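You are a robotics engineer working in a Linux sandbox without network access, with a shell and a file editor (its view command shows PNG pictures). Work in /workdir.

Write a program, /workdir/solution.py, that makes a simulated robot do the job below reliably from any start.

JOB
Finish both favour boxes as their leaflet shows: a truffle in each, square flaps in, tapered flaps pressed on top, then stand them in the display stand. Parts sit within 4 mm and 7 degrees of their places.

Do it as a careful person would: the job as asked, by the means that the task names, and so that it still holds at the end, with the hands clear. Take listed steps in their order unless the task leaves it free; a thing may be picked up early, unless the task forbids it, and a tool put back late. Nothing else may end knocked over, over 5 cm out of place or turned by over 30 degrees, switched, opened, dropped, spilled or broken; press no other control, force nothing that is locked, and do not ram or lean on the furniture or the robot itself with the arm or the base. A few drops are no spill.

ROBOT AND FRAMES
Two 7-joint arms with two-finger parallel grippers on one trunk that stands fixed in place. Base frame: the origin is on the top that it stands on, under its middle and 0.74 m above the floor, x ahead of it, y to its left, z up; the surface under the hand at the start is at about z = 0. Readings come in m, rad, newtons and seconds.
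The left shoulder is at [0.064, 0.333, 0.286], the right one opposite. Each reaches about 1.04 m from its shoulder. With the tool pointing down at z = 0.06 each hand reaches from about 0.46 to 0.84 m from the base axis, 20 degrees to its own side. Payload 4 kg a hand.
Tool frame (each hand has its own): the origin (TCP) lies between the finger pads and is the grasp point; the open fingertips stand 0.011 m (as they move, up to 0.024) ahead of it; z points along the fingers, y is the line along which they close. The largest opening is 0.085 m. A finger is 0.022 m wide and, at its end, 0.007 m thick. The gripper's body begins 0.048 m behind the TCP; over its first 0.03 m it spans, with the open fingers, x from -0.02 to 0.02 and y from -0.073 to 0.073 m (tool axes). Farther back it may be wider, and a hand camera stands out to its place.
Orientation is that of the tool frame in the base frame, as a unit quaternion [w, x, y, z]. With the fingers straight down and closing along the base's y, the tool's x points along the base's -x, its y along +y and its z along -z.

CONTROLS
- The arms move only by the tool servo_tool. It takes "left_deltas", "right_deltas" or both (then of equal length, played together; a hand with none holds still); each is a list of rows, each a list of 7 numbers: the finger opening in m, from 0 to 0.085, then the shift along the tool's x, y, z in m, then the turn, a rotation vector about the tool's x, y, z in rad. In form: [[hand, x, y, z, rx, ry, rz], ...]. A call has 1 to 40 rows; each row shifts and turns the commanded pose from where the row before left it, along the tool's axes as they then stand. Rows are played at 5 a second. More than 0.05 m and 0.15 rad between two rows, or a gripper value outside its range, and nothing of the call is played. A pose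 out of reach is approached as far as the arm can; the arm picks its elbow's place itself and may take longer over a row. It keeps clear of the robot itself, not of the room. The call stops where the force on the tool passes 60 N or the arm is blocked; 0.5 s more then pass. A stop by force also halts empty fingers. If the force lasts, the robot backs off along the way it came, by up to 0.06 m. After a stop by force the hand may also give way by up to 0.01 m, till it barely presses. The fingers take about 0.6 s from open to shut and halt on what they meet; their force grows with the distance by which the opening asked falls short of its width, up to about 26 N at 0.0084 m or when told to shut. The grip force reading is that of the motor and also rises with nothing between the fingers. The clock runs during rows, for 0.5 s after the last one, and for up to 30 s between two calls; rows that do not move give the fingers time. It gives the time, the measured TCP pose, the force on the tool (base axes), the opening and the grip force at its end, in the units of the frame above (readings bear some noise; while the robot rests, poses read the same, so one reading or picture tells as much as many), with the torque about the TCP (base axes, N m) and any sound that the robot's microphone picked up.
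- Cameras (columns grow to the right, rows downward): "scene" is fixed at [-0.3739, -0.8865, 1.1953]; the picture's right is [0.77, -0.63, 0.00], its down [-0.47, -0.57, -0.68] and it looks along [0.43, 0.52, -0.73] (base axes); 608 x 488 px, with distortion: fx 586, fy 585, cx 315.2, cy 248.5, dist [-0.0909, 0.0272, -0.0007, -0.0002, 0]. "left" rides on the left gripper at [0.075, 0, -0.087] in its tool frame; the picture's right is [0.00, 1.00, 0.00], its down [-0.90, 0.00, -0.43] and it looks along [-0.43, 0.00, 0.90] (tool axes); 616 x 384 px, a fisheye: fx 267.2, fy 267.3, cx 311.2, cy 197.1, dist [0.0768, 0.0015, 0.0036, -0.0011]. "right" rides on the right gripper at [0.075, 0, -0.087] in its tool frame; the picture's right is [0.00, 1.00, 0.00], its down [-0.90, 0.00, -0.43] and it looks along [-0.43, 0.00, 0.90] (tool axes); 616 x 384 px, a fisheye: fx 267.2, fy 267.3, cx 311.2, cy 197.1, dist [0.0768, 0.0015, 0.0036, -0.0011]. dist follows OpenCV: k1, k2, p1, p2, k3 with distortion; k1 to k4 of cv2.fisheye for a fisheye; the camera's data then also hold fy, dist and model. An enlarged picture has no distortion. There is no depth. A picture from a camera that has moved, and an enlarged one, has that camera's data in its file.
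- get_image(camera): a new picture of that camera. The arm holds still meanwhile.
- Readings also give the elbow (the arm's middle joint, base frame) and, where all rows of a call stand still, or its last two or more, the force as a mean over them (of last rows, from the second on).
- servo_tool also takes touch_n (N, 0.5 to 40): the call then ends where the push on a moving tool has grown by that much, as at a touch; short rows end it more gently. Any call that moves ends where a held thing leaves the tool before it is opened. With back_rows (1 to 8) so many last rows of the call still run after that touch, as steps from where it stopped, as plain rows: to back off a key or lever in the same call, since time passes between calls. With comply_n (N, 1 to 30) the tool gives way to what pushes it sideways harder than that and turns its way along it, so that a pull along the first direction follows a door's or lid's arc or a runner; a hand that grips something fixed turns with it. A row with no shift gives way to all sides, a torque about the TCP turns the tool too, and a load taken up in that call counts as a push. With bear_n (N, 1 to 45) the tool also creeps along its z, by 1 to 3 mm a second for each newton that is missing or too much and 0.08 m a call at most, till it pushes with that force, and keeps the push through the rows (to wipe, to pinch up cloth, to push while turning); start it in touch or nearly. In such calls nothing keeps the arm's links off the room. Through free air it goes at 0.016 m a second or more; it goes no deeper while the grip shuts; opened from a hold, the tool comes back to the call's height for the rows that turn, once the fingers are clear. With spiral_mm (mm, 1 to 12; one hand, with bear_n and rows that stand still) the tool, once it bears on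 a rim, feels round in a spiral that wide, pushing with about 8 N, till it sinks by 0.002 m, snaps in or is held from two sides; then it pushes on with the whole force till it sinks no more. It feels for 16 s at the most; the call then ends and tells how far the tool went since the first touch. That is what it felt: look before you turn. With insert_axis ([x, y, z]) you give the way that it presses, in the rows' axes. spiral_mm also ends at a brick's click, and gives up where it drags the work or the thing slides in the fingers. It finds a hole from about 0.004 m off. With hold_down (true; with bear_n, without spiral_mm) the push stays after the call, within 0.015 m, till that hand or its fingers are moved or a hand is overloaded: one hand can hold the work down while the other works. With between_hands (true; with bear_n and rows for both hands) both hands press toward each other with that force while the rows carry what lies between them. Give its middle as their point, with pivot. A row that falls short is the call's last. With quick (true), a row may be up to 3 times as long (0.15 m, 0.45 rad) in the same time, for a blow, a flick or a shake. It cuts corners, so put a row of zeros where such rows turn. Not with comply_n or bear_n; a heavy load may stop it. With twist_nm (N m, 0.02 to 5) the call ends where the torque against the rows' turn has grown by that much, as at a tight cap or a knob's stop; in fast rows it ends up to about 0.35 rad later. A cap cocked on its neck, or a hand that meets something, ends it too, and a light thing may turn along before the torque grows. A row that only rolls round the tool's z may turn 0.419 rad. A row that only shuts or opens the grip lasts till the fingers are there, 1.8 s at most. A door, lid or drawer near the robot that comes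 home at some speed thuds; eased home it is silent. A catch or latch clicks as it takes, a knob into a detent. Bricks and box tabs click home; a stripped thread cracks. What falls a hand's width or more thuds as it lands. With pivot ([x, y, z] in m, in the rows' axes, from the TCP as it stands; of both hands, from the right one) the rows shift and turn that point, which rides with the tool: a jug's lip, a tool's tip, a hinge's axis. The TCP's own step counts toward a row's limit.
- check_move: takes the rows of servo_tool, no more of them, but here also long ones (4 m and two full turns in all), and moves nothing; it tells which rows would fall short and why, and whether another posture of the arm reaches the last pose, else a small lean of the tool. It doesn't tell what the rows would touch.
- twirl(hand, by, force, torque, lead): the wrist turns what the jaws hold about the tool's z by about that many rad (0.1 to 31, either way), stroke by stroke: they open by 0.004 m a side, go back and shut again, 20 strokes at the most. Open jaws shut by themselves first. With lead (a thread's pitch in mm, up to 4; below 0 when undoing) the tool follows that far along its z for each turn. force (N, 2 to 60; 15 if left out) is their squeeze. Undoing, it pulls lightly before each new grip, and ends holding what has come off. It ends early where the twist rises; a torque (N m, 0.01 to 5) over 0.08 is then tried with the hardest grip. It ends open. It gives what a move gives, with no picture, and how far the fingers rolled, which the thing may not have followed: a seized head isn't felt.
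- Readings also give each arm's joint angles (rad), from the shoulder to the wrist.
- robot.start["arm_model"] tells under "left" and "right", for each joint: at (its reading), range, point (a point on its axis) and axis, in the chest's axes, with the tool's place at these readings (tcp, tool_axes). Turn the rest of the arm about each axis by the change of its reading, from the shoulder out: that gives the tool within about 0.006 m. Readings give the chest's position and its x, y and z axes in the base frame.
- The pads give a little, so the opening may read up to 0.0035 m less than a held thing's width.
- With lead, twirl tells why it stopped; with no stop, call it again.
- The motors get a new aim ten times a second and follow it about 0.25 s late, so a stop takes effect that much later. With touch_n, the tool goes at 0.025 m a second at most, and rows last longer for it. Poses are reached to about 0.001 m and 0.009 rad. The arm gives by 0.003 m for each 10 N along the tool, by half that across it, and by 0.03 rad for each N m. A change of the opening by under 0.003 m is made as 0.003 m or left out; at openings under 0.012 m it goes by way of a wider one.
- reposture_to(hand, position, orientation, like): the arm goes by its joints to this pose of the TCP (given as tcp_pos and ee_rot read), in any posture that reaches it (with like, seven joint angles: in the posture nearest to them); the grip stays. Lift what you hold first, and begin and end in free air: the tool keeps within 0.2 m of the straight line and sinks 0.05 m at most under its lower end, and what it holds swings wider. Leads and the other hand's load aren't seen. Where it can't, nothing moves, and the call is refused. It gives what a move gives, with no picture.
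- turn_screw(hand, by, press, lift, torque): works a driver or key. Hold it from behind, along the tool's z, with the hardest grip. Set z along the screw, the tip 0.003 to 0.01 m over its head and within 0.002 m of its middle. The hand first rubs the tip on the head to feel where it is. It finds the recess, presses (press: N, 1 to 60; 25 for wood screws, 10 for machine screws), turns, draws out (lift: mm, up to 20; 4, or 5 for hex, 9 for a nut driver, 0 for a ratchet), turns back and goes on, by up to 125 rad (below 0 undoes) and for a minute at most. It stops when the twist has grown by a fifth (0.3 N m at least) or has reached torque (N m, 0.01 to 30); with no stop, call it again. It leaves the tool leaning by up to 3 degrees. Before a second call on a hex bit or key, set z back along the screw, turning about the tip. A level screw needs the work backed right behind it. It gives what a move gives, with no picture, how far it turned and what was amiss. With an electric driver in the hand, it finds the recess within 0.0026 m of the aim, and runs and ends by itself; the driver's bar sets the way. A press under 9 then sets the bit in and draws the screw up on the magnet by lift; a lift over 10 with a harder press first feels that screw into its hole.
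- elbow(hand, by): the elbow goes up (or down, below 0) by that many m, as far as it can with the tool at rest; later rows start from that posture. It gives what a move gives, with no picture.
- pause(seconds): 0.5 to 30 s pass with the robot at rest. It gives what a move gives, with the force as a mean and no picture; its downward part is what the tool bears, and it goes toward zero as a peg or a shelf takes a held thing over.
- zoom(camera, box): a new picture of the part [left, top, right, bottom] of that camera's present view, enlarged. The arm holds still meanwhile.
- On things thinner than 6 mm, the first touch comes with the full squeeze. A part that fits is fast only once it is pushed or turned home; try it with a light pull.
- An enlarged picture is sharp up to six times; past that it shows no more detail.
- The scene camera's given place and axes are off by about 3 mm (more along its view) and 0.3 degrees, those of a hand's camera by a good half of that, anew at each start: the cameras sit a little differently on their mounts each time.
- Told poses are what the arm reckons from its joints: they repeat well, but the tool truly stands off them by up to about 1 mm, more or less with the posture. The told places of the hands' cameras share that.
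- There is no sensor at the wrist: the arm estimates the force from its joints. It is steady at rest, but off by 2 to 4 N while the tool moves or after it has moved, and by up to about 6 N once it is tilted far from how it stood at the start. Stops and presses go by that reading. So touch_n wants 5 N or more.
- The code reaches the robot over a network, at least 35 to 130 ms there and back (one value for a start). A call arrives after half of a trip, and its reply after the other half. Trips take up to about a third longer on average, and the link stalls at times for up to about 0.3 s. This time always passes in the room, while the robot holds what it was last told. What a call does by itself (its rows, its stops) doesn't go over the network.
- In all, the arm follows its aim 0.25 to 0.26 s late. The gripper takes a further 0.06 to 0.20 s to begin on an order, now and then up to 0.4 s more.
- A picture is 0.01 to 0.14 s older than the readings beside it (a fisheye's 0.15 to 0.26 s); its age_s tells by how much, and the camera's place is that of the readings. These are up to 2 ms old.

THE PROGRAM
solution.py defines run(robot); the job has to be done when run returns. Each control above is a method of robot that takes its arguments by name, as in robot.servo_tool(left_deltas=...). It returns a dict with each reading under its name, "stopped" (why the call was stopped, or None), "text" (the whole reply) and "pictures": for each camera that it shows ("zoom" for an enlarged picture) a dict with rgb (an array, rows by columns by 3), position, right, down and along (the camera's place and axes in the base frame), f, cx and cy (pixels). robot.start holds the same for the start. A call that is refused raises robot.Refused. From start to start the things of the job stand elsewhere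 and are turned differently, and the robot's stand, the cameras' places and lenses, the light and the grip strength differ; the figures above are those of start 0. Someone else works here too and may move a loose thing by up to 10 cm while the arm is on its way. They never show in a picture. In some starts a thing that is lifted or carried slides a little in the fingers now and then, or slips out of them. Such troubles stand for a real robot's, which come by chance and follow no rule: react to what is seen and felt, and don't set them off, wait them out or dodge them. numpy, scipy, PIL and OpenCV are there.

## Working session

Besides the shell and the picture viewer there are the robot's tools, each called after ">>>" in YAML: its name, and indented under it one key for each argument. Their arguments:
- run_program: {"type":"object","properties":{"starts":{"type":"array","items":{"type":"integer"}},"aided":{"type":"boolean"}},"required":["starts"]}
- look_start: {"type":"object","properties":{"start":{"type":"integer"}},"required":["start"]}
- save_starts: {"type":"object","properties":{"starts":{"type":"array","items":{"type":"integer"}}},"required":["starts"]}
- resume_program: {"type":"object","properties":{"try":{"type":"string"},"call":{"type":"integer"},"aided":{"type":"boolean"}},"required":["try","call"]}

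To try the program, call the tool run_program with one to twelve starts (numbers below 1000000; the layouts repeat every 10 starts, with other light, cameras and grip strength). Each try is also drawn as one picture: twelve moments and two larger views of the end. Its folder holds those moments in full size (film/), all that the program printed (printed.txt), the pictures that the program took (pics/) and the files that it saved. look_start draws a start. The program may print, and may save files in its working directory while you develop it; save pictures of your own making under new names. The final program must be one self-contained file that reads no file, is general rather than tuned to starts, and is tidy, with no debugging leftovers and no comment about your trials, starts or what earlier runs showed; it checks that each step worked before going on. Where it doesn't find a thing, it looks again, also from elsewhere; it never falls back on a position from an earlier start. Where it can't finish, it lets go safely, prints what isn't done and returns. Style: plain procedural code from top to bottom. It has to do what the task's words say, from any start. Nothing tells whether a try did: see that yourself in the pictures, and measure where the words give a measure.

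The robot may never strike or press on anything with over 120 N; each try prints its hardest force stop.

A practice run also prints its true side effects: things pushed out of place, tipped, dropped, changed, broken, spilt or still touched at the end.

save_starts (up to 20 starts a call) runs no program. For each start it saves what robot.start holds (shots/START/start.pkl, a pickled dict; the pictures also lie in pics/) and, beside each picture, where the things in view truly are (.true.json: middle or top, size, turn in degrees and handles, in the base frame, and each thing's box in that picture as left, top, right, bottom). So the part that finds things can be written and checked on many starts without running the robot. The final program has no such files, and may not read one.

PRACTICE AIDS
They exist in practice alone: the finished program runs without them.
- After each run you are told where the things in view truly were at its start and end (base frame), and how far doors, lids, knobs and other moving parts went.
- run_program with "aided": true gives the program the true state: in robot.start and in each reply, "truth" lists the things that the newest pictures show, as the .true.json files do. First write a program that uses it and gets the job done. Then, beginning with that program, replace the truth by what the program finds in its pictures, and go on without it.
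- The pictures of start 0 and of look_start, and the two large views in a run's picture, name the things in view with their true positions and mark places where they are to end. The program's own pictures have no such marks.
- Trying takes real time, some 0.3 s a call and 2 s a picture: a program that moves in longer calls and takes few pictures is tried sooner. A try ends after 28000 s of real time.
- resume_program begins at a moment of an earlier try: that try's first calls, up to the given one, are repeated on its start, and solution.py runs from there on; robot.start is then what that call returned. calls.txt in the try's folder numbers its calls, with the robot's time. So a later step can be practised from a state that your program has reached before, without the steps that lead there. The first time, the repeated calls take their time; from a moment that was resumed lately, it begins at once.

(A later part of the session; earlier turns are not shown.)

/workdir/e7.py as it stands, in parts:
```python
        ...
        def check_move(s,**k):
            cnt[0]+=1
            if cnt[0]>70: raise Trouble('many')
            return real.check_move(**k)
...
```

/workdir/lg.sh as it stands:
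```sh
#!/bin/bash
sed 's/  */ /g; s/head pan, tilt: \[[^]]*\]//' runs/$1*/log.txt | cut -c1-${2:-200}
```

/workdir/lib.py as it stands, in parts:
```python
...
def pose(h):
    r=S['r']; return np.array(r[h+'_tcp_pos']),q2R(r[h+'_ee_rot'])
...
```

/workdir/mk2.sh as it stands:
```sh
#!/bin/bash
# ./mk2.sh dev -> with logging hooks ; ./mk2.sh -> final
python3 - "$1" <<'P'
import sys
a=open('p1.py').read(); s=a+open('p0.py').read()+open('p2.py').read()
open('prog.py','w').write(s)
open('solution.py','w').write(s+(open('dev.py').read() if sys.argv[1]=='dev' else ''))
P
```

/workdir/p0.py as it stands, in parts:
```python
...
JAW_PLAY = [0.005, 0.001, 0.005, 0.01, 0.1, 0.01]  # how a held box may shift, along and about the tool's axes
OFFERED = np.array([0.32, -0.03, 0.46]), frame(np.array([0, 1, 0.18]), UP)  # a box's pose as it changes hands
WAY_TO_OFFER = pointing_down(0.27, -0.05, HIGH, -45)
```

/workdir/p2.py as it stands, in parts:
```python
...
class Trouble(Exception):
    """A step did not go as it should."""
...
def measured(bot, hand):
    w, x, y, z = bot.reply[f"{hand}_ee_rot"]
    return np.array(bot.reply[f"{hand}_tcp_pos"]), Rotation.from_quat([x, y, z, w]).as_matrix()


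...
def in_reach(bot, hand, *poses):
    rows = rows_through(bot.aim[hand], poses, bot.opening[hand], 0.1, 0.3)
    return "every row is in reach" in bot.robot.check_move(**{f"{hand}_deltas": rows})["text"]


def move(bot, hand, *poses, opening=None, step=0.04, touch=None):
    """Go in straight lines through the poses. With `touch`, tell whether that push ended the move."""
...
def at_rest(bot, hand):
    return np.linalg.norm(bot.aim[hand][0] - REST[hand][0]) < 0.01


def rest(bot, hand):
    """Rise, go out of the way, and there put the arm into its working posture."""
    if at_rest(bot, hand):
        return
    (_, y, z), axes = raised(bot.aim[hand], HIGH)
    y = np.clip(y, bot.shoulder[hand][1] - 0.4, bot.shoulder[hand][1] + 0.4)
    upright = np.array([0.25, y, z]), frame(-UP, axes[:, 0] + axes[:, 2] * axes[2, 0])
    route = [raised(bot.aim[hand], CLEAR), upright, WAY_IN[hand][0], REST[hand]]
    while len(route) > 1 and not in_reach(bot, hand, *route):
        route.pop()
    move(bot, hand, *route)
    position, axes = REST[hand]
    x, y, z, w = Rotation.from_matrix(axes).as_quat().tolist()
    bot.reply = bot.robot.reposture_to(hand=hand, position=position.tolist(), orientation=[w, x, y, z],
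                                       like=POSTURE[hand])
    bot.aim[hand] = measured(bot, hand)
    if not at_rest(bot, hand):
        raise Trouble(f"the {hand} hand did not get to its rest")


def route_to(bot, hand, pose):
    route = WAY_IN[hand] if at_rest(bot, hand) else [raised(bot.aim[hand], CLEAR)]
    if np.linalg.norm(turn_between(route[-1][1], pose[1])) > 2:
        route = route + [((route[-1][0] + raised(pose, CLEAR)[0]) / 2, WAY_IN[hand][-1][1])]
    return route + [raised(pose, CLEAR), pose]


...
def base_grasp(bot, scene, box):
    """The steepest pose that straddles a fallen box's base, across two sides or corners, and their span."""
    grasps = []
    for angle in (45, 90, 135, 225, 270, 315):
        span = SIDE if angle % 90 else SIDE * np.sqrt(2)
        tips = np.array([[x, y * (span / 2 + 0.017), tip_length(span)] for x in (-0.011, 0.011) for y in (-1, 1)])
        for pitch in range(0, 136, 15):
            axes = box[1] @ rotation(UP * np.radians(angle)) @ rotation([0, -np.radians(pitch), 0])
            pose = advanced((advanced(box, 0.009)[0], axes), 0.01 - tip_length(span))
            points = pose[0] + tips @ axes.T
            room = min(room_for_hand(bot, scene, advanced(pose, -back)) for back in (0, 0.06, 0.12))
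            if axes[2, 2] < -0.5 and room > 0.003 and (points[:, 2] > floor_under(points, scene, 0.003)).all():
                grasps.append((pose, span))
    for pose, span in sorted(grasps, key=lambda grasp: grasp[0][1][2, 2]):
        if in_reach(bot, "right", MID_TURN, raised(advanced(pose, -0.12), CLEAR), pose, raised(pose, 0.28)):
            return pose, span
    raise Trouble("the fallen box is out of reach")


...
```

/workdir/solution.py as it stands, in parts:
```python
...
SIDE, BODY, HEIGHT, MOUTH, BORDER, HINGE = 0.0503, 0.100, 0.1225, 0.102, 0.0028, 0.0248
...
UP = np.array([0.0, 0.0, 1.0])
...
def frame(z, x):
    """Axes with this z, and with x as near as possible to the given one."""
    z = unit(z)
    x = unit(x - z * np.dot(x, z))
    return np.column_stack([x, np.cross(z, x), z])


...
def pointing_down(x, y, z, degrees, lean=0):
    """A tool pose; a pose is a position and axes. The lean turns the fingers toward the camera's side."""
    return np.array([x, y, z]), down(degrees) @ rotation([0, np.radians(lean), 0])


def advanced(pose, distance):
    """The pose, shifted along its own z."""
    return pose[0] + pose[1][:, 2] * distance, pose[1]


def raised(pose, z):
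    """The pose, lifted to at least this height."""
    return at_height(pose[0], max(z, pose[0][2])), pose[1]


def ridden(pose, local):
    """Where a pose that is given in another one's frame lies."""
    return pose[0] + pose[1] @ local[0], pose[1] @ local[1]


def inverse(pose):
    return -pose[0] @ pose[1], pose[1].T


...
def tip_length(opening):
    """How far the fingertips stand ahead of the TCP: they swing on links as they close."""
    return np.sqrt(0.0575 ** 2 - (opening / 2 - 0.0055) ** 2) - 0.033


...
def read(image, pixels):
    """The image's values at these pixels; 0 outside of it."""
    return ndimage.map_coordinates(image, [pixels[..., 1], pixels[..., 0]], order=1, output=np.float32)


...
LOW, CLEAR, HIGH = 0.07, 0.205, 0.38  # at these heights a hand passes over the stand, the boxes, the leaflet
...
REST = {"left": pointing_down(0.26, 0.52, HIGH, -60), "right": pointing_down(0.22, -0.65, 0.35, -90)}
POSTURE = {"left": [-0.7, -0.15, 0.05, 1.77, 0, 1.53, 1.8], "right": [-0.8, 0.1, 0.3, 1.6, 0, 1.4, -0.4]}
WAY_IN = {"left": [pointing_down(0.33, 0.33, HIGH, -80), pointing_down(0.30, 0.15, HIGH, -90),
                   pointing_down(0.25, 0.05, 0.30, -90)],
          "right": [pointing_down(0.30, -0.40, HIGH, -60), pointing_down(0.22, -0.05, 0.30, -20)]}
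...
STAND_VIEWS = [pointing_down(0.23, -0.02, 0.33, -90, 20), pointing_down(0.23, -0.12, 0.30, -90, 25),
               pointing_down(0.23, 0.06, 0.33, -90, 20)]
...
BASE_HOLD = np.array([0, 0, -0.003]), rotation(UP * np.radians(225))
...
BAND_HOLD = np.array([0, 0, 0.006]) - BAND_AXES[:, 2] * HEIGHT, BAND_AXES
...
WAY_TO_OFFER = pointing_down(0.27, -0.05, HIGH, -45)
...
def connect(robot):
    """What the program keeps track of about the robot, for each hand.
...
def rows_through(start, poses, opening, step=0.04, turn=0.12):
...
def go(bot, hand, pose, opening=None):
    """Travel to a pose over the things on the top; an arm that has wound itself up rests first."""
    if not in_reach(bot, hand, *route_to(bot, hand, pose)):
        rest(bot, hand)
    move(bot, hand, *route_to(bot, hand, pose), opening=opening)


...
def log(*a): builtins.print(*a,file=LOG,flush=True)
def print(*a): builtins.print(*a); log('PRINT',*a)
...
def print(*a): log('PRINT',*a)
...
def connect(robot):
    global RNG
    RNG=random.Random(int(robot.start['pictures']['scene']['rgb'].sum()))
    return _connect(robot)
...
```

```bash
cd /workdir && ./lg.sh 030_start75 230 | sed 's/hardest press.*stops so far/ssf/' | awk '/^17[0-7] t|^19[2-9] |^20[0-2] |^27[89] |^28[0-8] /' | cut -c1-220; echo; for d in runs/01[3-9]_* runs/020_* runs/027_*; do [ -f $d/log.txt ] && grep -E "^[0-9]{1,2} check" $d/log.txt | awk -v d=$d '$1<12{print d,$0}' | cut -c1-130; done | head
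```

```text
170 t260 r [307.4 31.5 69.4] F [0.2 0.6 0.2] w74.2 g16 [ 0.4 0.8 -0.9 1.9 0.8 0.8 1.4]
171 t262 r [307.3 31.9 279.6] F [ 0.6 0.6 -1.3] w85.1 g0 [ 0.3 0.5 -1.1 1.5 0.5 1.3 1.6] heard: thud
176 t264 r [250.6 32.2 380.5] F [1.1 0.6 0.3] w69.3 g0 [ 0.4 0.4 -1.2 1.3 0.4 1.6 1.6]
177 t267 r [ 425.9 -238.4 359.2] F [ 0.2 2. -0.4] w69.3 g0 [-0. 0.3 -0.5 1.4 0.2 1.6 1. ] the right wrist leant on something, up to 30 N stops so far: 1, the hardest at 60 N stopped (right hand): the force on the tool pa
193 t287 r [314.1 39.2 99.6] F [-0.2 1.2 1.1] w85.1 g0 [ 0.3 1.2 -1.5 1.8 1.2 1.4 1. ] stops so far: 1, the hardest at 60 N
194 t290 r [316.1 38.7 39.3] F [-1.4 1.3 1.1] w85.1 g0 [ 0.3 1.2 -1.4 1.8 1.3 1.3 1. ] stops so far: 1, the hardest at 60 N
195 t292 r [316.8 40. 42.2] F [-1.6 1. 6.5] w70.9 g8 [ 0.3 1.2 -1.4 1.8 1.3 1.3 1. ] stops so far: 1, the hardest at 60 N
196 t293 r [317.2 39.7 61.2] F [-0.5 0.3 -1.7] w67.7 g0 [ 0.3 1.2 -1.4 1.8 1.3 1.3 1. ] stops so far: 1, the hardest at 60 N stopped in row 3 (right hand): the held thing left the tool; the commanded pose is now the meas
197 check right hand would fall short: row 11, 12, 13, 14, 15 (row 11: joint 6, 7 at its end (1 is a
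198 check right hand would fall short: row 10, 11, 12, 13, 14, 15 (row 10: joint 6, 7 at its end (1 
199 check right hand would fall short: row 10, 11, 12 (row 10: joint 6, 7 at its end (1 is at the sh
201 t296 r [249.3 39.6 379.8] F [0.3 1.8 0.3] w67.7 g0 [ 0.3 0.7 -1.7 1.3 0.8 1.8 1.2] stops so far: 1, the hardest at 60 N
202 t299 r [ 407.3 -190.5 319.5] F [-0.9 2.2 1.4] w67.7 g0 [-0.1 0.5 -0.9 1.4 0.4 1.7 0.6] the right wrist leant on something, up to 70 N ssf: 2, the hardest at 60 N stoppe
279 t435 r [312.5 46.4 100.1] F [-1.1 1. -1.6] w85.1 g0 [ 0.3 1.2 -1.5 1.8 1.3 1.4 1.1] ssf: 2, the hardest at 60 N
280 t438 r [313.7 46.8 40.3] F [ 0.5 -0.1 0.1] w85.1 g0 [ 0.3 1.3 -1.4 1.8 1.4 1.4 1.1] ssf: 2, the hardest at 60 N
281 t440 r [315. 48.5 42.8] F [0.3 0.6 5.2] w72.9 g15 [ 0.3 1.3 -1.4 1.8 1.4 1.4 1.1] ssf: 2, the hardest at 60 N
282 t441 r [314.9 47.2 57.4] F [-0.4 0.8 -1.5] w66.7 g0 [ 0.3 1.3 -1.5 1.8 1.3 1.4 1.1] ssf: 2, the hardest at 60 N stopped in row 3 (right hand): the held thing left the t
283 check right hand would fall short: row 11, 12, 13, 14, 15 (row 11: joint 6, 7 at its end (1 is a
284 check right hand would fall short: row 10, 11, 12, 13, 14, 15 (row 10: joint 6, 7 at its end (1 
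285 check right hand would fall short: row 10, 11, 12 (row 10: joint 6, 7 at its end (1 is at the sh
287 t444 r [250. 46.5 380.9] F [-0.1 2.7 0.4] w70.0 g0 [ 0.3 0.7 -1.7 1.3 0.8 1.8 1.3] ssf: 2, the hardest at 60 N
288 t447 r [ 412.7 -186.7 317.4] F [0. 1.3 0.8] w70.0 g0 [-0.1 0.5 -0.9 1.4 0.5 1.7 0.7] the right wrist leant on something, up to 51 N ssf: 3, the hardest at 60 N stopped 
```

```bash
cd /workdir && python3 - <<'P'
s=open('p2.py').read()
i,j=s.index('def rest(bot, hand):'),s.index('def route_to(')
s=s[:i]+'''def reposture(bot, hand, pose):
    """Put the arm into its working posture; the farther the pose lies, the wider the hand swings on its way."""
    x, y, z, w = Rotation.from_matrix(pose[1]).as_quat().tolist()
    bot.reply = bot.robot.reposture_to(hand=hand, position=pose[0].tolist(), orientation=[w, x, y, z],
                                       like=POSTURE[hand])
    bot.aim[hand] = measured(bot, hand)
    if np.linalg.norm(bot.aim[hand][0] - pose[0]) > 0.01:
        raise Trouble(f"the {hand} arm did not get into its working posture")


def rest(bot, hand):
    """Rise and go out of the way; an arm that is too wound up for that unwinds on the spot first."""
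    if at_rest(bot, hand):
        return
    (_, y, z), axes = raised(bot.aim[hand], HIGH)
    y = np.clip(y, bot.shoulder[hand][1] - 0.4, bot.shoulder[hand][1] + 0.4)
    upright = np.array([0.25, y, z]), frame(-UP, axes[:, 0] + axes[:, 2] * axes[2, 0])
    rise, leave = [raised(bot.aim[hand], CLEAR), upright], [WAY_IN[hand][0], REST[hand]]
    if in_reach(bot, hand, *rise, *leave):
        move(bot, hand, *rise, *leave)
    else:
        move(bot, hand, *(rise if in_reach(bot, hand, *rise) else rise[:1]))
        reposture(bot, hand, (upright[0], WAY_IN[hand][-1][1]))
        move(bot, hand, *leave)
    reposture(bot, hand, REST[hand])


'''+s[j:]
s=s.replace("axes), 0.01 - tip_length(span))","axes), 0.017 - tip_length(span))")
open('p2.py','w').write(s)
P
cat > bd.sh <<'E'
#!/bin/bash
for d in runs/$1_*; do echo "== $d $(grep -E '^[0-9]+ t[0-9]+' $d/log.txt | tail -1 | cut -d' ' -f1-2)"; grep -E "PRINT|STOP|REFUSED|Error|MOVED.*(stand|cradle|tray|leaflet)|loose [0-9]|second_look|leant" $d/log.txt | grep -v "as much as was asked\|held thing slipped out\|Both boxes" | sed 's/  */ /g; s/head pan, tilt: \[[^]]*\]//; s/\[89.*//; s/\[90.*//; s/ mouth.*//; s/PRINT//; s/second_look \([0-9.]*\) .* err base/\1/; s/ err base//; s/ fit [0-9]*/ ->/' | tr '\n' '|' | sed 's/| DROP/\n DROP/g' | head -${3:-30} | cut -c1-${2:-260}; echo; done
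E
./mk2.sh dev && cat dev_boxdrop.py >> solution.py && python3 -c "import solution" && echo ok
```

```text
ok
```

>>> run_program:
  starts: [75,74,76,78,79,71]
  aided: true

```text
start 75: the program ran to its end; ended at 291 s after 214 calls; force stops 0; side effects: none; picture: runs/031_start75/film.png
truly, at the start (base frame, m): display stand middle [0.226, -0.173, 0.011], turned -92.0 degrees; favour box middle [0.111, 0.175, 0.07], turned -90.0 degrees; wrapped truffle middle [0.104, -0.164, 0.015], turned -60.0 degrees; favour box middle [0.111, 0.045, 0.07], turned -90.0 degrees; wrapped truffle middle [0.094, -0.222, 0.015], turned -20.0 degrees; folded cream t-shirt middle [0.312, -0.655, 0.031], turned -89.0 degrees; folded cream t-shirt middle [0.315, -0.651, 0.01], turned -91.0 degrees; favour box leaflet middle [0.442, 0.015, 0.133], turned -95.0 degrees; second favour box back square flap middle [0.129, 0.029, 0.143], turned to 6.0 degrees (shut 90.0, open 6.0); second favour box back tapered flap middle [0.133, 0.065, 0.143], turned to -15.0 degrees (shut 90.0, open -15.0); second favour box front tapered flap middle [0.093, 0.025, 0.144], turned to -16.0 degrees (shut 90.0, open -16.0); second favour box front square flap middle [0.096, 0.062, 0.144], turned to 5.0 degrees (shut 90.0, open 5.0); first favour box back square flap middle [0.129, 0.159, 0.143], turned to 6.0 degrees (shut 90.0, open 6.0)
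truly, at the end (base frame, m): display stand middle [0.226, -0.173, 0.011], turned -92.0 degrees; favour box middle [0.109, 0.176, 0.07], turned -90.0 degrees; favour box middle [0.302, 0.008, 0.017], turned -159.0 degrees; wrapped truffle middle [0.31, 0.008, 0.017], turned 111.0 degrees; folded cream t-shirt middle [0.312, -0.655, 0.031], turned -89.0 degrees; folded cream t-shirt middle [0.315, -0.651, 0.01], turned -91.0 degrees; first favour box back tapered flap middle [0.116, 0.184, 0.132], turned to 89.6 degrees (shut 90.0, open -15.0)
truly, parts that move: second favour box back square flap turns from 90 (shut) to 6 (open) degrees: 6 at the start, 6 to 90.1 on the way, 89.6 at the end; second favour box back tapered flap turns from 90 (shut) to -15 (open) degrees: -15 at the start, -15 to 89.6 on the way, 89.6 at the end; second favour box front tapered flap turns from 90 (shut) to -16 (open) degrees: -16 at the start, -16.5 to 90.4 on the way, 89.6 at the end; second favour box front square flap turns from 90 (shut) to 5 (open) degrees: 5 at the start, 5 to 91 on the way, 90.7 at the end; first favour box back square flap turns from 90 (shut) to 6 (open) degrees: 6 at the start, 6 to 90.8 on the way, 89.7 at the end; first favour box back tapered flap turns from 90 (shut) to -15 (open) degrees: -15 at the start, -16.4 to 90.4 on the way, 89.6 at the end; first favour box front square flap turns from 90 (shut) to 5 (open) degrees: 5 at the start, 5 to 90.8 on the way, 89.7 at the end; first favour box front tapered flap turns from 90 (shut) to -16 (open) degrees: -16 at the start, -17.6 to 90.1 on the way, 89.6 at the end

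start 74: the program ran to its end; ended at 480 s after 316 calls; force stops 0; side effects: none; picture: runs/031_start74/film.png
truly, at the start (base frame, m): display stand middle [0.247, -0.251, 0.011], turned -83.0 degrees; favour box middle [0.152, 0.176, 0.07], turned -93.0 degrees; wrapped truffle middle [0.031, -0.179, 0.015], turned 20.0 degrees; favour box middle [0.146, 0.046, 0.07], turned -93.0 degrees; wrapped truffle middle [0.114, -0.265, 0.011], turned -160.0 degrees; favour box leaflet middle [0.444, -0.047, 0.133], turned -94.0 degrees; second favour box back square flap middle [0.164, 0.029, 0.143], turned to 6.0 degrees (shut 90.0, open 6.0); second favour box back tapered flap middle [0.169, 0.065, 0.143], turned to -15.0 degrees (shut 90.0, open -15.0); second favour box front tapered flap middle [0.127, 0.027, 0.144], turned to -16.0 degrees (shut 90.0, open -16.0); second favour box front square flap middle [0.132, 0.063, 0.144], turned to 5.0 degrees (shut 90.0, open 5.0); first favour box back square flap middle [0.17, 0.159, 0.143], turned to 6.0 degrees (shut 90.0, open 6.0); first favour box back tapered flap middle [0.175, 0.195, 0.143], turned to -15.0 degrees (shut 90.0, open -15.0); first favour box front tapered flap middle [0.133, 0.157, 0.144], turned to -16.0 degrees (shut 90.0, open -16.0); folded cream t-shirt middle [0.312, -0.655, 0.031], turned -89.0 degrees; first favour box front square flap middle [0.138, 0.193, 0.144], turned to 5.0 degrees (shut 90.0, open 5.0); folded cream t-shirt middle [0.315, -0.651, 0.01], turned -91.0 degrees
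truly, at the end (base frame, m): display stand middle [0.247, -0.251, 0.011], turned -83.0 degrees; favour box middle [0.239, -0.187, 0.073], turned 96.0 degrees; favour box middle [0.254, -0.316, 0.073], turned 97.0 degrees; wrapped truffle middle [0.252, -0.301, 0.023], turned -135.0 degrees; folded cream t-shirt middle [0.312, -0.655, 0.031], turned -89.0 degrees; folded cream t-shirt middle [0.315, -0.651, 0.01], turned -91.0 degrees
truly, parts that move: second favour box back square flap turns from 90 (shut) to 6 (open) degrees: 6 at the start, 6 to 91 on the way, 89.7 at the end; second favour box back tapered flap turns from 90 (shut) to -15 (open) degrees: -15 at the start, -18.6 to 90.5 on the way, 89.7 at the end; second favour box front tapered flap turns from 90 (shut) to -16 (open) degrees: -16 at the start, -16 to 90 on the way, 89.7 at the end; second favour box front square flap turns from 90 (shut) to 5 (open) degrees: 5 at the start, 5 to 91 on the way, 89.7 at the end; first favour box back square flap turns from 90 (shut) to 6 (open) degrees: 6 at the start, 6 to 91 on the way, 90.7 at the end; first favour box back tapered flap turns from 90 (shut) to -15 (open) degrees: -15 at the start, -22.3 to 90.3 on the way, 89.7 at the end; first favour box front tapered flap turns from 90 (shut) to -16 (open) degrees: -16 at the start, -18.5 to 90.1 on the way, 89.7 at the end; first favour box front square flap turns from 90 (shut) to 5 (open) degrees: 5 at the start, 5 to 90.1 on the way, 89.6 at the end

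start 76: the program ran to its end; ended at 391 s after 318 calls; force stops 0; side effects: none; picture: runs/031_start76/film.png
truly, at the start (base frame, m): display stand middle [0.211, -0.264, 0.011], turned 86.0 degrees; favour box middle [0.152, 0.177, 0.07], turned -93.0 degrees; wrapped truffle middle [0.045, -0.166, 0.015], turned -62.0 degrees; favour box middle [0.145, 0.047, 0.07], turned -93.0 degrees; wrapped truffle middle [0.056, -0.224, 0.015], turned 151.0 degrees; favour box leaflet middle [0.418, -0.022, 0.133], turned -82.0 degrees; folded cream t-shirt middle [0.312, -0.655, 0.031], turned -89.0 degrees; second favour box back square flap middle [0.162, 0.029, 0.143], turned to 6.0 degrees (shut 90.0, open 6.0); second favour box back tapered flap middle [0.167, 0.065, 0.143], turned to -15.0 degrees (shut 90.0, open -15.0); folded cream t-shirt middle [0.315, -0.651, 0.01], turned -91.0 degrees; second favour box front tapered flap middle [0.125, 0.028, 0.144], turned to -16.0 degrees (shut 90.0, open -16.0); second favour box front square flap middle [0.131, 0.064, 0.144], turned to 5.0 degrees (shut 90.0, open 5.0); first favour box back square flap middle [0.169, 0.159, 0.143], turned to 6.0 degrees (shut 90.0, open 6.0); first favour box back tapered flap middle [0.175, 0.195, 0.143], turned to -15.0 degrees (shut 90.0, open -15.0); first favour box front tapered flap middle [0.133, 0.158, 0.144], turned to -16.0 degrees (shut 90.0, open -16.0); first favour box front square flap middle [0.138, 0.194, 0.144], turned to 5.0 degrees (shut 90.0, open 5.0)
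truly, at the end (base frame, m): display stand middle [0.211, -0.264, 0.011], turned 86.0 degrees; favour box middle [0.148, 0.175, 0.07], turned -93.0 degrees; favour box middle [0.302, 0.003, 0.053], turned -83.0 degrees; wrapped truffle middle [0.304, -0.009, 0.054], turned 16.0 degrees; folded cream t-shirt middle [0.312, -0.655, 0.031], turned -89.0 degrees; folded cream t-shirt middle [0.315, -0.651, 0.01], turned -91.0 degrees; first favour box back tapered flap middle [0.155, 0.184, 0.132], turned to 89.6 degrees (shut 90.0, open -15.0); first favour box front square flap middle [0.138, 0.184, 0.131], turned to 89.7 degrees (shut 90.0, open 5.0); first favour box back square flap middle [0.154, 0.167, 0.131], turned to 89.7 degrees (shut 90.0, open 6.0); first favour box front tapered flap middle [0.137, 0.167, 0.131], turned to 89.6 degrees (shut 90.0, open -16.0)
truly, parts that move: second favour box back square flap turns from 90 (shut) to 6 (open) degrees: 6 at the start, 6 to 90.2 on the way, 89.6 at the end; second favour box back tapered flap turns from 90 (shut) to -15 (open) degrees: -15 at the start, -15 to 90 on the way, 89.6 at the end; second favour box front tapered flap turns from 90 (shut) to -16 (open) degrees: -16 at the start, -16.2 to 90.4 on the way, 89.6 at the end; second favour box front square flap turns from 90 (shut) to 5 (open) degrees: 5 at the start, 5 to 91 on the way, 90.7 at the end; first favour box back square flap turns from 90 (shut) to 6 (open) degrees: 6 at the start, 6 to 91 on the way, 89.7 at the end; first favour box back tapered flap turns from 90 (shut) to -15 (open) degrees: -15 at the start, -19.4 to 90.5 on the way, 89.6 at the end; first favour box front tapered flap turns from 90 (shut) to -16 (open) degrees: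 -16 at the start, -16 to 90 on the way, 89.6 at the end; first favour box front square flap turns from 90 (shut) to 5 (open) degrees: 5 at the start, 5 to 91 on the way, 89.7 at the end

start 78: the program ran to its end; ended at 507 s after 330 calls; force stops 0; side effects: none; picture: runs/031_start78/film.png
truly, at the start (base frame, m): display stand middle [0.231, -0.163, 0.011], turned -95.0 degrees; favour box middle [0.11, 0.176, 0.07], turned -90.0 degrees; wrapped truffle middle [0.098, -0.158, 0.015], turned 17.0 degrees; favour box middle [0.11, 0.046, 0.07], turned -90.0 degrees; wrapped truffle middle [0.096, -0.225, 0.015], turned 0.0 degrees; favour box leaflet middle [0.431, -0.036, 0.133], turned -89.0 degrees; second favour box back square flap middle [0.128, 0.03, 0.143], turned to 6.0 degrees (shut 90.0, open 6.0); folded cream t-shirt middle [0.312, -0.655, 0.031], turned -89.0 degrees; second favour box back tapered flap middle [0.132, 0.066, 0.143], turned to -15.0 degrees (shut 90.0, open -15.0); folded cream t-shirt middle [0.315, -0.651, 0.01], turned -91.0 degrees; second favour box front tapered flap middle [0.092, 0.026, 0.144], turned to -16.0 degrees (shut 90.0, open -16.0); second favour box front square flap middle [0.095, 0.063, 0.144], turned to 5.0 degrees (shut 90.0, open 5.0); first favour box back square flap middle [0.128, 0.16, 0.143], turned to 6.0 degrees (shut 90.0, open 6.0); first favour box back tapered flap middle [0.131, 0.196, 0.143], turned to -15.0 degrees (shut 90.0, open -15.0); first favour box front tapered flap middle [0.092, 0.156, 0.144], turned to -16.0 degrees (shut 90.0, open -16.0); first favour box front square flap middle [0.095, 0.193, 0.144], turned to 5.0 degrees (shut 90.0, open 5.0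)
truly, at the end (base frame, m): display stand middle [0.231, -0.163, 0.011], turned -95.0 degrees; favour box middle [0.323, 0.055, 0.032], turned -22.0 degrees; favour box middle [0.225, -0.228, 0.073], turned 85.0 degrees; wrapped truffle middle [0.228, -0.211, 0.023], turned 89.0 degrees; folded cream t-shirt middle [0.312, -0.655, 0.031], turned -89.0 degrees; folded cream t-shirt middle [0.315, -0.651, 0.01], turned -91.0 degrees
truly, parts that move: second favour box back square flap turns from 90 (shut) to 6 (open) degrees: 6 at the start, 6 to 91 on the way, 89.7 at the end; second favour box back tapered flap turns from 90 (shut) to -15 (open) degrees: -15 at the start, -15.7 to 90.5 on the way, 89.7 at the end; second favour box front tapered flap turns from 90 (shut) to -16 (open) degrees: -16 at the start, -16 to 90 on the way, 89.7 at the end; second favour box front square flap turns from 90 (shut) to 5 (open) degrees: 5 at the start, 5 to 91 on the way, 89.7 at the end; first favour box back square flap turns from 90 (shut) to 6 (open) degrees: 6 at the start, 6 to 90.2 on the way, 89.6 at the end; first favour box back tapered flap turns from 90 (shut) to -15 (open) degrees: -15 at the start, -16 to 89.6 on the way, 89.6 at the end; first favour box front tapered flap turns from 90 (shut) to -16 (open) degrees: -16 at the start, -16 to 90.4 on the way, 89.6 at the end; first favour box front square flap turns from 90 (shut) to 5 (open) degrees: 5 at the start, 5 to 91 on the way, 90.7 at the end

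start 79: the program ran to its end; ended at 415 s after 297 calls; force stops 0; side effects: none; picture: runs/031_start79/film.png
truly, at the start (base frame, m): display stand middle [0.246, -0.179, 0.011], turned -92.0 degrees; favour box middle [0.129, 0.186, 0.07], turned -90.0 degrees; wrapped truffle middle [0.117, -0.178, 0.015], turned -169.0 degrees; favour box middle [0.129, 0.056, 0.07], turned -90.0 degrees; wrapped truffle middle [0.09, -0.229, 0.015], turned -13.0 degrees; favour box leaflet middle [0.436, -0.039, 0.133], turned -93.0 degrees; second favour box back square flap middle [0.147, 0.039, 0.143], turned to 6.0 degrees (shut 90.0, open 6.0); second favour box back tapered flap middle [0.151, 0.076, 0.143], turned to -15.0 degrees (shut 90.0, open -15.0); second favour box front tapered flap middle [0.111, 0.036, 0.144], turned to -16.0 degrees (shut 90.0, open -16.0); second favour box front square flap middle [0.114, 0.072, 0.144], turned to 5.0 degrees (shut 90.0, open 5.0); first favour box back square flap middle [0.147, 0.169, 0.143], turned to 6.0 degrees (shut 90.0, open 6.0); folded cream t-shirt middle [0.312, -0.655, 0.031], turned -89.0 degrees; first favour box back tapered flap middle [0.151, 0.206, 0.143], turned to -15.0 degrees (shut 90.0, open -15.0); first favour box front tapered flap middle [0.111, 0.166, 0.144], turned to -16.0 degrees (shut 90.0, open -16.0); folded cream t-shirt middle [0.315, -0.651, 0.01], turned -91.0 degrees; first favour box front square flap middle [0.115, 0.202, 0.144], turned to 5.0 degrees (shut 90.0, open 5.0)
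truly, at the end (base frame, m): display stand middle [0.246, -0.179, 0.011], turned -92.0 degrees; favour box middle [0.283, 0.036, 0.017], turned -136.0 degrees; favour box middle [0.243, -0.245, 0.073], turned 88.0 degrees; wrapped truffle middle [0.245, -0.227, 0.024], turned 123.0 degrees; folded cream t-shirt middle [0.312, -0.655, 0.031], turned -89.0 degrees; folded cream t-shirt middle [0.315, -0.651, 0.01], turned -91.0 degrees
truly, parts that move: second favour box back square flap turns from 90 (shut) to 6 (open) degrees: 6 at the start, 6 to 91 on the way, 89.7 at the end; second favour box back tapered flap turns from 90 (shut) to -15 (open) degrees: -15 at the start, -15.9 to 90.5 on the way, 89.7 at the end; second favour box front tapered flap turns from 90 (shut) to -16 (open) degrees: -16 at the start, -16.2 to 90.2 on the way, 89.7 at the end; second favour box front square flap turns from 90 (shut) to 5 (open) degrees: 5 at the start, 5 to 91 on the way, 89.7 at the end; first favour box back square flap turns from 90 (shut) to 6 (open) degrees: 6 at the start, 6 to 91 on the way, 90.7 at the end; first favour box back tapered flap turns from 90 (shut) to -15 (open) degrees: -15 at the start, -15.9 to 90.4 on the way, 89.6 at the end; first favour box front tapered flap turns from 90 (shut) to -16 (open) degrees: -16 at the start, -16 to 90 on the way, 89.6 at the end; first favour box front square flap turns from 90 (shut) to 5 (open) degrees: 5 at the start, 5 to 90.1 on the way, 89.6 at the end

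start 71: the program ran to its end; ended at 480 s after 299 calls; force stops 0; side effects: none; picture: runs/031_start71/film.png
truly, at the start (base frame, m): display stand middle [0.25, -0.147, 0.011], turned -85.0 degrees; favour box middle [0.113, 0.193, 0.07], turned -88.0 degrees; wrapped truffle middle [0.07, -0.144, 0.015], turned 148.0 degrees; favour box middle [0.118, 0.063, 0.07], turned -88.0 degrees; wrapped truffle middle [0.099, -0.229, 0.015], turned 109.0 degrees; favour box leaflet middle [0.436, -0.043, 0.133], turned -91.0 degrees; second favour box back square flap middle [0.137, 0.047, 0.143], turned to 6.0 degrees (shut 90.0, open 6.0); second favour box back tapered flap middle [0.139, 0.084, 0.143], turned to -15.0 degrees (shut 90.0, open -15.0); second favour box front tapered flap middle [0.101, 0.042, 0.144], turned to -16.0 degrees (shut 90.0, open -16.0); second favour box front square flap middle [0.103, 0.079, 0.144], turned to 5.0 degrees (shut 90.0, open 5.0); first favour box back square flap middle [0.132, 0.177, 0.143], turned to 6.0 degrees (shut 90.0, open 6.0); folded cream t-shirt middle [0.312, -0.655, 0.031], turned -89.0 degrees; first favour box back tapered flap middle [0.134, 0.214, 0.143], turned to -15.0 degrees (shut 90.0, open -15.0); first favour box front tapered flap middle [0.095, 0.172, 0.144], turned to -16.0 degrees (shut 90.0, open -16.0); folded cream t-shirt middle [0.315, -0.651, 0.01], turned -91.0 degrees; first favour box front square flap middle [0.097, 0.209, 0.144], turned to 5.0 degrees (shut 90.0, open 5.0)
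truly, at the end (base frame, m): display stand middle [0.25, -0.147, 0.011], turned -85.0 degrees; favour box middle [0.244, -0.083, 0.073], turned 96.0 degrees; favour box middle [0.256, -0.213, 0.073], turned 95.0 degrees; wrapped truffle middle [0.254, -0.196, 0.023], turned 120.0 degrees; folded cream t-shirt middle [0.312, -0.655, 0.031], turned -89.0 degrees; folded cream t-shirt middle [0.315, -0.651, 0.01], turned -91.0 degrees
truly, parts that move: second favour box back square flap turns from 90 (shut) to 6 (open) degrees: 6 at the start, 6 to 91 on the way, 89.7 at the end; second favour box back tapered flap turns from 90 (shut) to -15 (open) degrees: -15 at the start, -22.7 to 90.4 on the way, 89.7 at the end; second favour box front tapered flap turns from 90 (shut) to -16 (open) degrees: -16 at the start, -16 to 90.4 on the way, 89.7 at the end; second favour box front square flap turns from 90 (shut) to 5 (open) degrees: 5 at the start, 5 to 91 on the way, 89.7 at the end; first favour box back square flap turns from 90 (shut) to 6 (open) degrees: 6 at the start, 6 to 90.1 on the way, 89.6 at the end; first favour box back tapered flap turns from 90 (shut) to -15 (open) degrees: -15 at the start, -19.7 to 90 on the way, 89.7 at the end; first favour box front tapered flap turns from 90 (shut) to -16 (open) degrees: -16 at the start, -23.4 to 90.3 on the way, 89.7 at the end; first favour box front square flap turns from 90 (shut) to 5 (open) degrees: 5 at the start, 5 to 91 on the way, 90.7 at the end
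```

```bash
cd /workdir && ./bd.sh 031 330
```

```text
== runs/031_start71 299 t480
 Trying again: the truffle is no longer in its place.
 DROP left 3 of 7 [ 252.7 -169.3 198.7]| loose 43 [ 245.7 -130. 3.5] tilt 2 h 105 [ 0.7 -3. -18.3]| -> 0.70 [ 1.2 1.7 -1.2]
 DROP right 2 of 6 [115.8 193.4 160. ]
 DROP right 3 of 6 [112.3 197.4 160.4]|

== runs/031_start74 316 t480
66 t113 l [262.9 -90.1 70.1] F [-0.4 -0.7 1.1] w18.9 g0 [ 1. 0.7 -0.1 1.8 0.1 0.7 -0.4] stopped in row 20 (left hand): the held thing left the tool; the commanded pose is now the measured one STOP stopped in row 20 (left hand): the held thing left the tool; the commanded pose is now the measured one
 DROP right 5 of 6 [140.9 45.2 160.4]
 DROP right 0 of 5 [141.4 43. 280.1]| loose 36 [156.2 44. 151.8] tilt 171 h 154 [10.7 2. 20.5]
 DROP right 0 of 5 [149.7 177.9 280.6]| loose 55 [150.3 176. 133.4] tilt 171 h 116 [ 2.8 -3. 2.4]| -> 0.51 [ 0.1 -0.7 3.2]
 DROP right 29 of 40 [280.3 -35.4 409.1]| loose 60 [189.3 11.4 87.1] tilt 136 h 21 [ 0.8 -0.6 -0.2]| -> 0.65 [ 0.1 -0.8 -0.7]|

== runs/031_start75 214 t291
 DROP right 17 of 23 [321. -26.7 460.7]| loose 31 [323.7 -48.6 30.2] tilt 106 h 111 [ 0.4 -1.8 -3.8]| Trying again: the fallen box is out of reach.| loose 35 [323.7 -48.2 31.9] tilt 107 h 110 [ 0.4 -1.5 -2.1]| Trying again: the fallen box is out of reach.| loose 39 [324. -48.4 31.3] tilt 106 h 111 [ 0.7 -1.6 -2.7]| Trying again:

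== runs/031_start76 318 t391
 DROP right 7 of 22 [290.3 -40.5 412.7]| loose 31 [343.4 4.3 103.8] tilt 145 h -176 [ 9.4 -3.2 -1.5]| Trying again: the boxes are not to be seen in their cradle.| loose 45 [347.5 3.4 102.1] tilt 142 h -177 [13.5 -4.1 -3.2]| Trying again: the boxes are not to be seen in their cradle.| loose 60 [347. 2.9 102.4] tilt 143 h -178 [13

== runs/031_start78 330 t506
 DROP right 21 of 23 [320.7 -26.2 460. ]| loose 31 [353.3 11.1 114. ] tilt 161 h 160 [-5.2 -1.9 -1.2]| -> 0.66 [-0.7 -0. -0.4]
 DROP left 4 of 15 [264.6 24.3 386.3]| loose 39 [275.8 -60. 16.4] tilt 1 h 123 [ 0.5 -1.3 -5.3]| -> 0.66 [-0.5 -0.8 -1.3]
 DROP right 10 of 25 [290.3 -39.9 412.4]| loose 50 [282.9 172.6 22.4] tilt 83 h -102 [-0.8 0.3 -2.6]| -> 0.84 [-1.7 -0.9 0.9]
 DROP left 6 of 14 [247. -1.3 353.6]| loose 58 [307.8 -3.9 21.1] tilt 82 h 76 [ 0.5 -0.4 -3.9]| Trying again: the fallen box is out of reach.| loose 62 [308. -4.1 21.2] tilt 82 h 76 [ 0.8 -0.6 -3.8]| Trying again: the fallen box is out of reach.| loose 66 [308.2 -4.2 21.6] tilt 82 h 76 [ 1. -0.7 -3.4]| Trying again: the fallen b

== runs/031_start79 297 t415
 DROP right 1 of 23 [246.3 -33. 364. ]| loose 31 [ 263.3 -107.9 41.1] tilt 84 h 133 [ 0.8 0.1 -4.9]| -> 0.74 [-0.8 0.1 -3.9]
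 DROP right 5 of 40 [261.4 -83. 315.1]| loose 36 [ 276.2 -102.3 52.2] tilt 95 h 60 [ 1.7 0.4 -0.3]| -> 0.75 [-0.3 -0.5 -1.8]
 DROP right 18 of 25 [316.9 -27.5 455.7]| loose 50 [324.1 -7.5 29.2] tilt 106 h 133 [ 0.1 -0.5 -4.8]| Trying again: the fallen box is out of reach.| loose 54 [324. -7.3 29.5] tilt 106 h 133 [ 0. -0.3 -4.5]| Trying again: the fallen box is out of reach.| loose 58 [323.8 -7.3 29.5] tilt 106 h 133 [-0.2 -0.3 -4.5]| Trying again: th
```

```bash
cd /workdir && cat > e9.py <<'P'


# ---- reach map for the handover
def run(robot):
    bot=connect(robot); out=open('log.txt','w')
    P=lambda *a:__import__('builtins').print(*a,file=out,flush=True)
    rest(bot,'right'); rest(bot,'left')
    go(bot,'right',pointing_down(0.12,0.1,0.28,-45))
    import re
    def chk(hand,*poses):
        rows=rows_through(bot.aim[hand],poses,0.05,0.1,0.3)
        t=robot.check_move(**{hand+'_deltas':rows})['text']
        if 'every row is in' in t: return 'ok'
        m=re.search(r'row (\d+): (.*?); short',t); return f'{m[1]}/{len(rows)}'+re.sub(r' at its end.*','',m[2])[:12].replace('joint ','j') if m else t[:40]
    cases=[(x,y,z,u,h) for x in (0.32,0.28,0.25) for z in (0.42,0.46,0.50,0.54) for y in(-0.03,) for u in (0.18,) for h in (0,)]
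    cases+=[(0.27,y,z,u,0) for z in (0.46,0.5) for y in(-0.07,0.0) for u in (0,0.18,0.35)]
    O=lambda x,y,z,u,h:(np.array([x,y,z]),frame(np.array([h,1,u]),UP))
    R={}
    for c in cases:
        p=ridden(O(*c),inverse(BASE_HOLD)); R[c]=chk('right',WAY_TO_OFFER,p,advanced(p,-0.07),WAY_IN['right'][0])
    rest(bot,'right')
    for c in cases:
        p=ridden(O(*c),inverse(BAND_HOLD))
        P(c,'R',R[c],'L',chk('left',WAY_IN['left'][0],advanced(p,-0.075),p,STAND_VIEWS[0]))
P
./mk2.sh && cat e9.py >> solution.py
```

```text
(no output)
```

>>> run_program:
  starts: [0]
  aided: true

```text
start 0: the program ran to its end; ended at 38 s after 59 calls; force stops 0; side effects: none; picture: runs/032_start0/film.png
truly, at the start (base frame, m): display stand middle [0.209, -0.188, 0.011], turned -84.0 degrees; favour box middle [0.11, 0.181, 0.07], turned -87.0 degrees; wrapped truffle middle [0.079, -0.161, 0.015], turned -96.0 degrees; favour box middle [0.116, 0.051, 0.07], turned -87.0 degrees; wrapped truffle middle [0.041, -0.249, 0.015], turned 18.0 degrees; folded cream t-shirt middle [0.312, -0.655, 0.031], turned -89.0 degrees; folded cream t-shirt middle [0.315, -0.651, 0.01], turned -91.0 degrees; favour box leaflet middle [0.412, 0.061, 0.133], turned -89.0 degrees; second favour box back square flap middle [0.135, 0.035, 0.143], turned to 6.0 degrees (shut 90.0, open 6.0); second favour box back tapered flap middle [0.136, 0.072, 0.143], turned to -15.0 degrees (shut 90.0, open -15.0); second favour box front tapered flap middle [0.098, 0.03, 0.144], turned to -16.0 degrees (shut 90.0, open -16.0); second favour box front square flap middle [0.1, 0.067, 0.144], turned to 5.0 degrees (shut 90.0, open 5.0); first favour box back square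 flap middle [0.129, 0.165, 0.143], turned to 6.0 degrees (shut 90.0, open 6.0); first favour box front tapered flap middle [0.093, 0.16, 0.144], turned to -16.0 degrees (shut 90.0, open -16.0); first favour box back tapered flap middle [0.131, 0.202, 0.143], turned to -15.0 degrees (shut 90.0, open -15.0); first favour box front square flap middle [0.094, 0.197, 0.144], turned to 5.0 degrees (shut 90.0, open 5.0)
truly, at the end (base frame, m): display stand middle [0.209, -0.188, 0.011], turned -84.0 degrees; favour box middle [0.11, 0.181, 0.07], turned -87.0 degrees; wrapped truffle middle [0.079, -0.161, 0.015], turned -96.0 degrees; favour box middle [0.116, 0.051, 0.07], turned -87.0 degrees; wrapped truffle middle [0.041, -0.249, 0.015], turned 18.0 degrees; folded cream t-shirt middle [0.312, -0.655, 0.031], turned -89.0 degrees; folded cream t-shirt middle [0.315, -0.651, 0.01], turned -91.0 degrees; first favour box back tapered flap middle [0.131, 0.202, 0.143], turned to -15.0 degrees (shut 90.0, open -15.0); first favour box front square flap middle [0.094, 0.197, 0.144], turned to 5.0 degrees (shut 90.0, open 5.0); first favour box back square flap middle [0.129, 0.165, 0.143], turned to 6.0 degrees (shut 90.0, open 6.0)
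truly, parts that move: second favour box back square flap turns from 90 (shut) to 6 (open) degrees: 6 at the start, 6 to 6 on the way, 6 at the end; second favour box back tapered flap turns from 90 (shut) to -15 (open) degrees: -15 at the start, -15 to -15 on the way, -15 at the end; second favour box front tapered flap turns from 90 (shut) to -16 (open) degrees: -16 at the start, -16 to -16 on the way, -16 at the end; second favour box front square flap turns from 90 (shut) to 5 (open) degrees: 5 at the start, 5 to 5 on the way, 5 at the end; first favour box back square flap turns from 90 (shut) to 6 (open) degrees: 6 at the start, 6 to 6 on the way, 6 at the end; first favour box front tapered flap turns from 90 (shut) to -16 (open) degrees: -16 at the start, -16 to -16 on the way, -16 at the end; first favour box back tapered flap turns from 90 (shut) to -15 (open) degrees: -15 at the start, -15 to -15 on the way, -15 at the end; first favour box front square flap turns from 90 (shut) to 5 (open) degrees: 5 at the start, 5 to 5 on the way, 5 at the end
```

```bash
cd /workdir && cat runs/032_start0/log.txt
```

```text
(0.32, -0.03, 0.42, 0.18, 0) R ok L ok
(0.32, -0.03, 0.46, 0.18, 0) R ok L ok
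(0.32, -0.03, 0.5, 0.18, 0) R ok L ok
(0.32, -0.03, 0.54, 0.18, 0) R ok L ok
(0.28, -0.03, 0.42, 0.18, 0) R ok L ok
(0.28, -0.03, 0.46, 0.18, 0) R ok L ok
(0.28, -0.03, 0.5, 0.18, 0) R ok L ok
(0.28, -0.03, 0.54, 0.18, 0) R ok L ok
(0.25, -0.03, 0.42, 0.18, 0) R 9/16j4 L 10/15j4
(0.25, -0.03, 0.46, 0.18, 0) R 9/16j4 L ok
(0.25, -0.03, 0.5, 0.18, 0) R ok L ok
(0.25, -0.03, 0.54, 0.18, 0) R ok L ok
(0.27, -0.07, 0.46, 0, 0) R ok L 10/17j4
(0.27, -0.07, 0.46, 0.18, 0) R ok L ok
(0.27, -0.07, 0.46, 0.35, 0) R 10/18j4 L ok
(0.27, 0.0, 0.46, 0, 0) R ok L ok
(0.27, 0.0, 0.46, 0.18, 0) R ok L ok
(0.27, 0.0, 0.46, 0.35, 0) R 10/18j4 L ok
(0.27, -0.07, 0.5, 0, 0) R ok L ok
(0.27, -0.07, 0.5, 0.18, 0) R ok L ok
(0.27, -0.07, 0.5, 0.35, 0) R ok L ok
(0.27, 0.0, 0.5, 0, 0) R ok L ok
(0.27, 0.0, 0.5, 0.18, 0) R ok L ok
(0.27, 0.0, 0.5, 0.35, 0) R 13/18j7 L ok
```

```bash
cd /workdir && python3 - <<'P'
s=open('p0.py').read()
s=s.replace("OFFERED = np.array([0.32, -0.03, 0.46]), frame(np.array([0, 1, 0.18]), UP)","OFFERED = np.array([0.27, -0.03, 0.48]), frame(np.array([0, 1, 0.15]), UP)")
s=s.replace("WAY_TO_OFFER = pointing_down(0.27, -0.05, HIGH, -45)\n","""WAY_TO_OFFER = pointing_down(0.26, -0.05, HIGH, -45)

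# Grips on a fallen box's base, across two corners or two sides: turn about its axis, span, reach past the axis.
BASE_GRIPS = ([(angle, SIDE * np.sqrt(2), 0.017) for angle in (90, 270)]
              + [(angle, SIDE, depth) for angle in (45, 135, 225, 315) for depth in (0.017, 0.008, 0)])
""")
open('p0.py','w').write(s)
s=open('p2.py').read()
s=s.replace('''    """The steepest pose that straddles a fallen box's base, across two sides or corners, and their span."""
    grasps = []
    for angle in (45, 90, 135, 225, 270, 315):
        span = SIDE if angle % 90 else SIDE * np.sqrt(2)
''','''    """The steepest pose in which the right fingers straddle a fallen box's base, and the span between them."""
    grasps = []
    for angle, span, depth in BASE_GRIPS:
''').replace("axes), 0.017 - tip_length(span))","axes), depth - tip_length(span))")
open('p2.py','w').write(s)
P
./mk2.sh dev && cat dev_boxdrop.py >> solution.py && python3 -c "import solution" && echo ok
```

```text
ok
```

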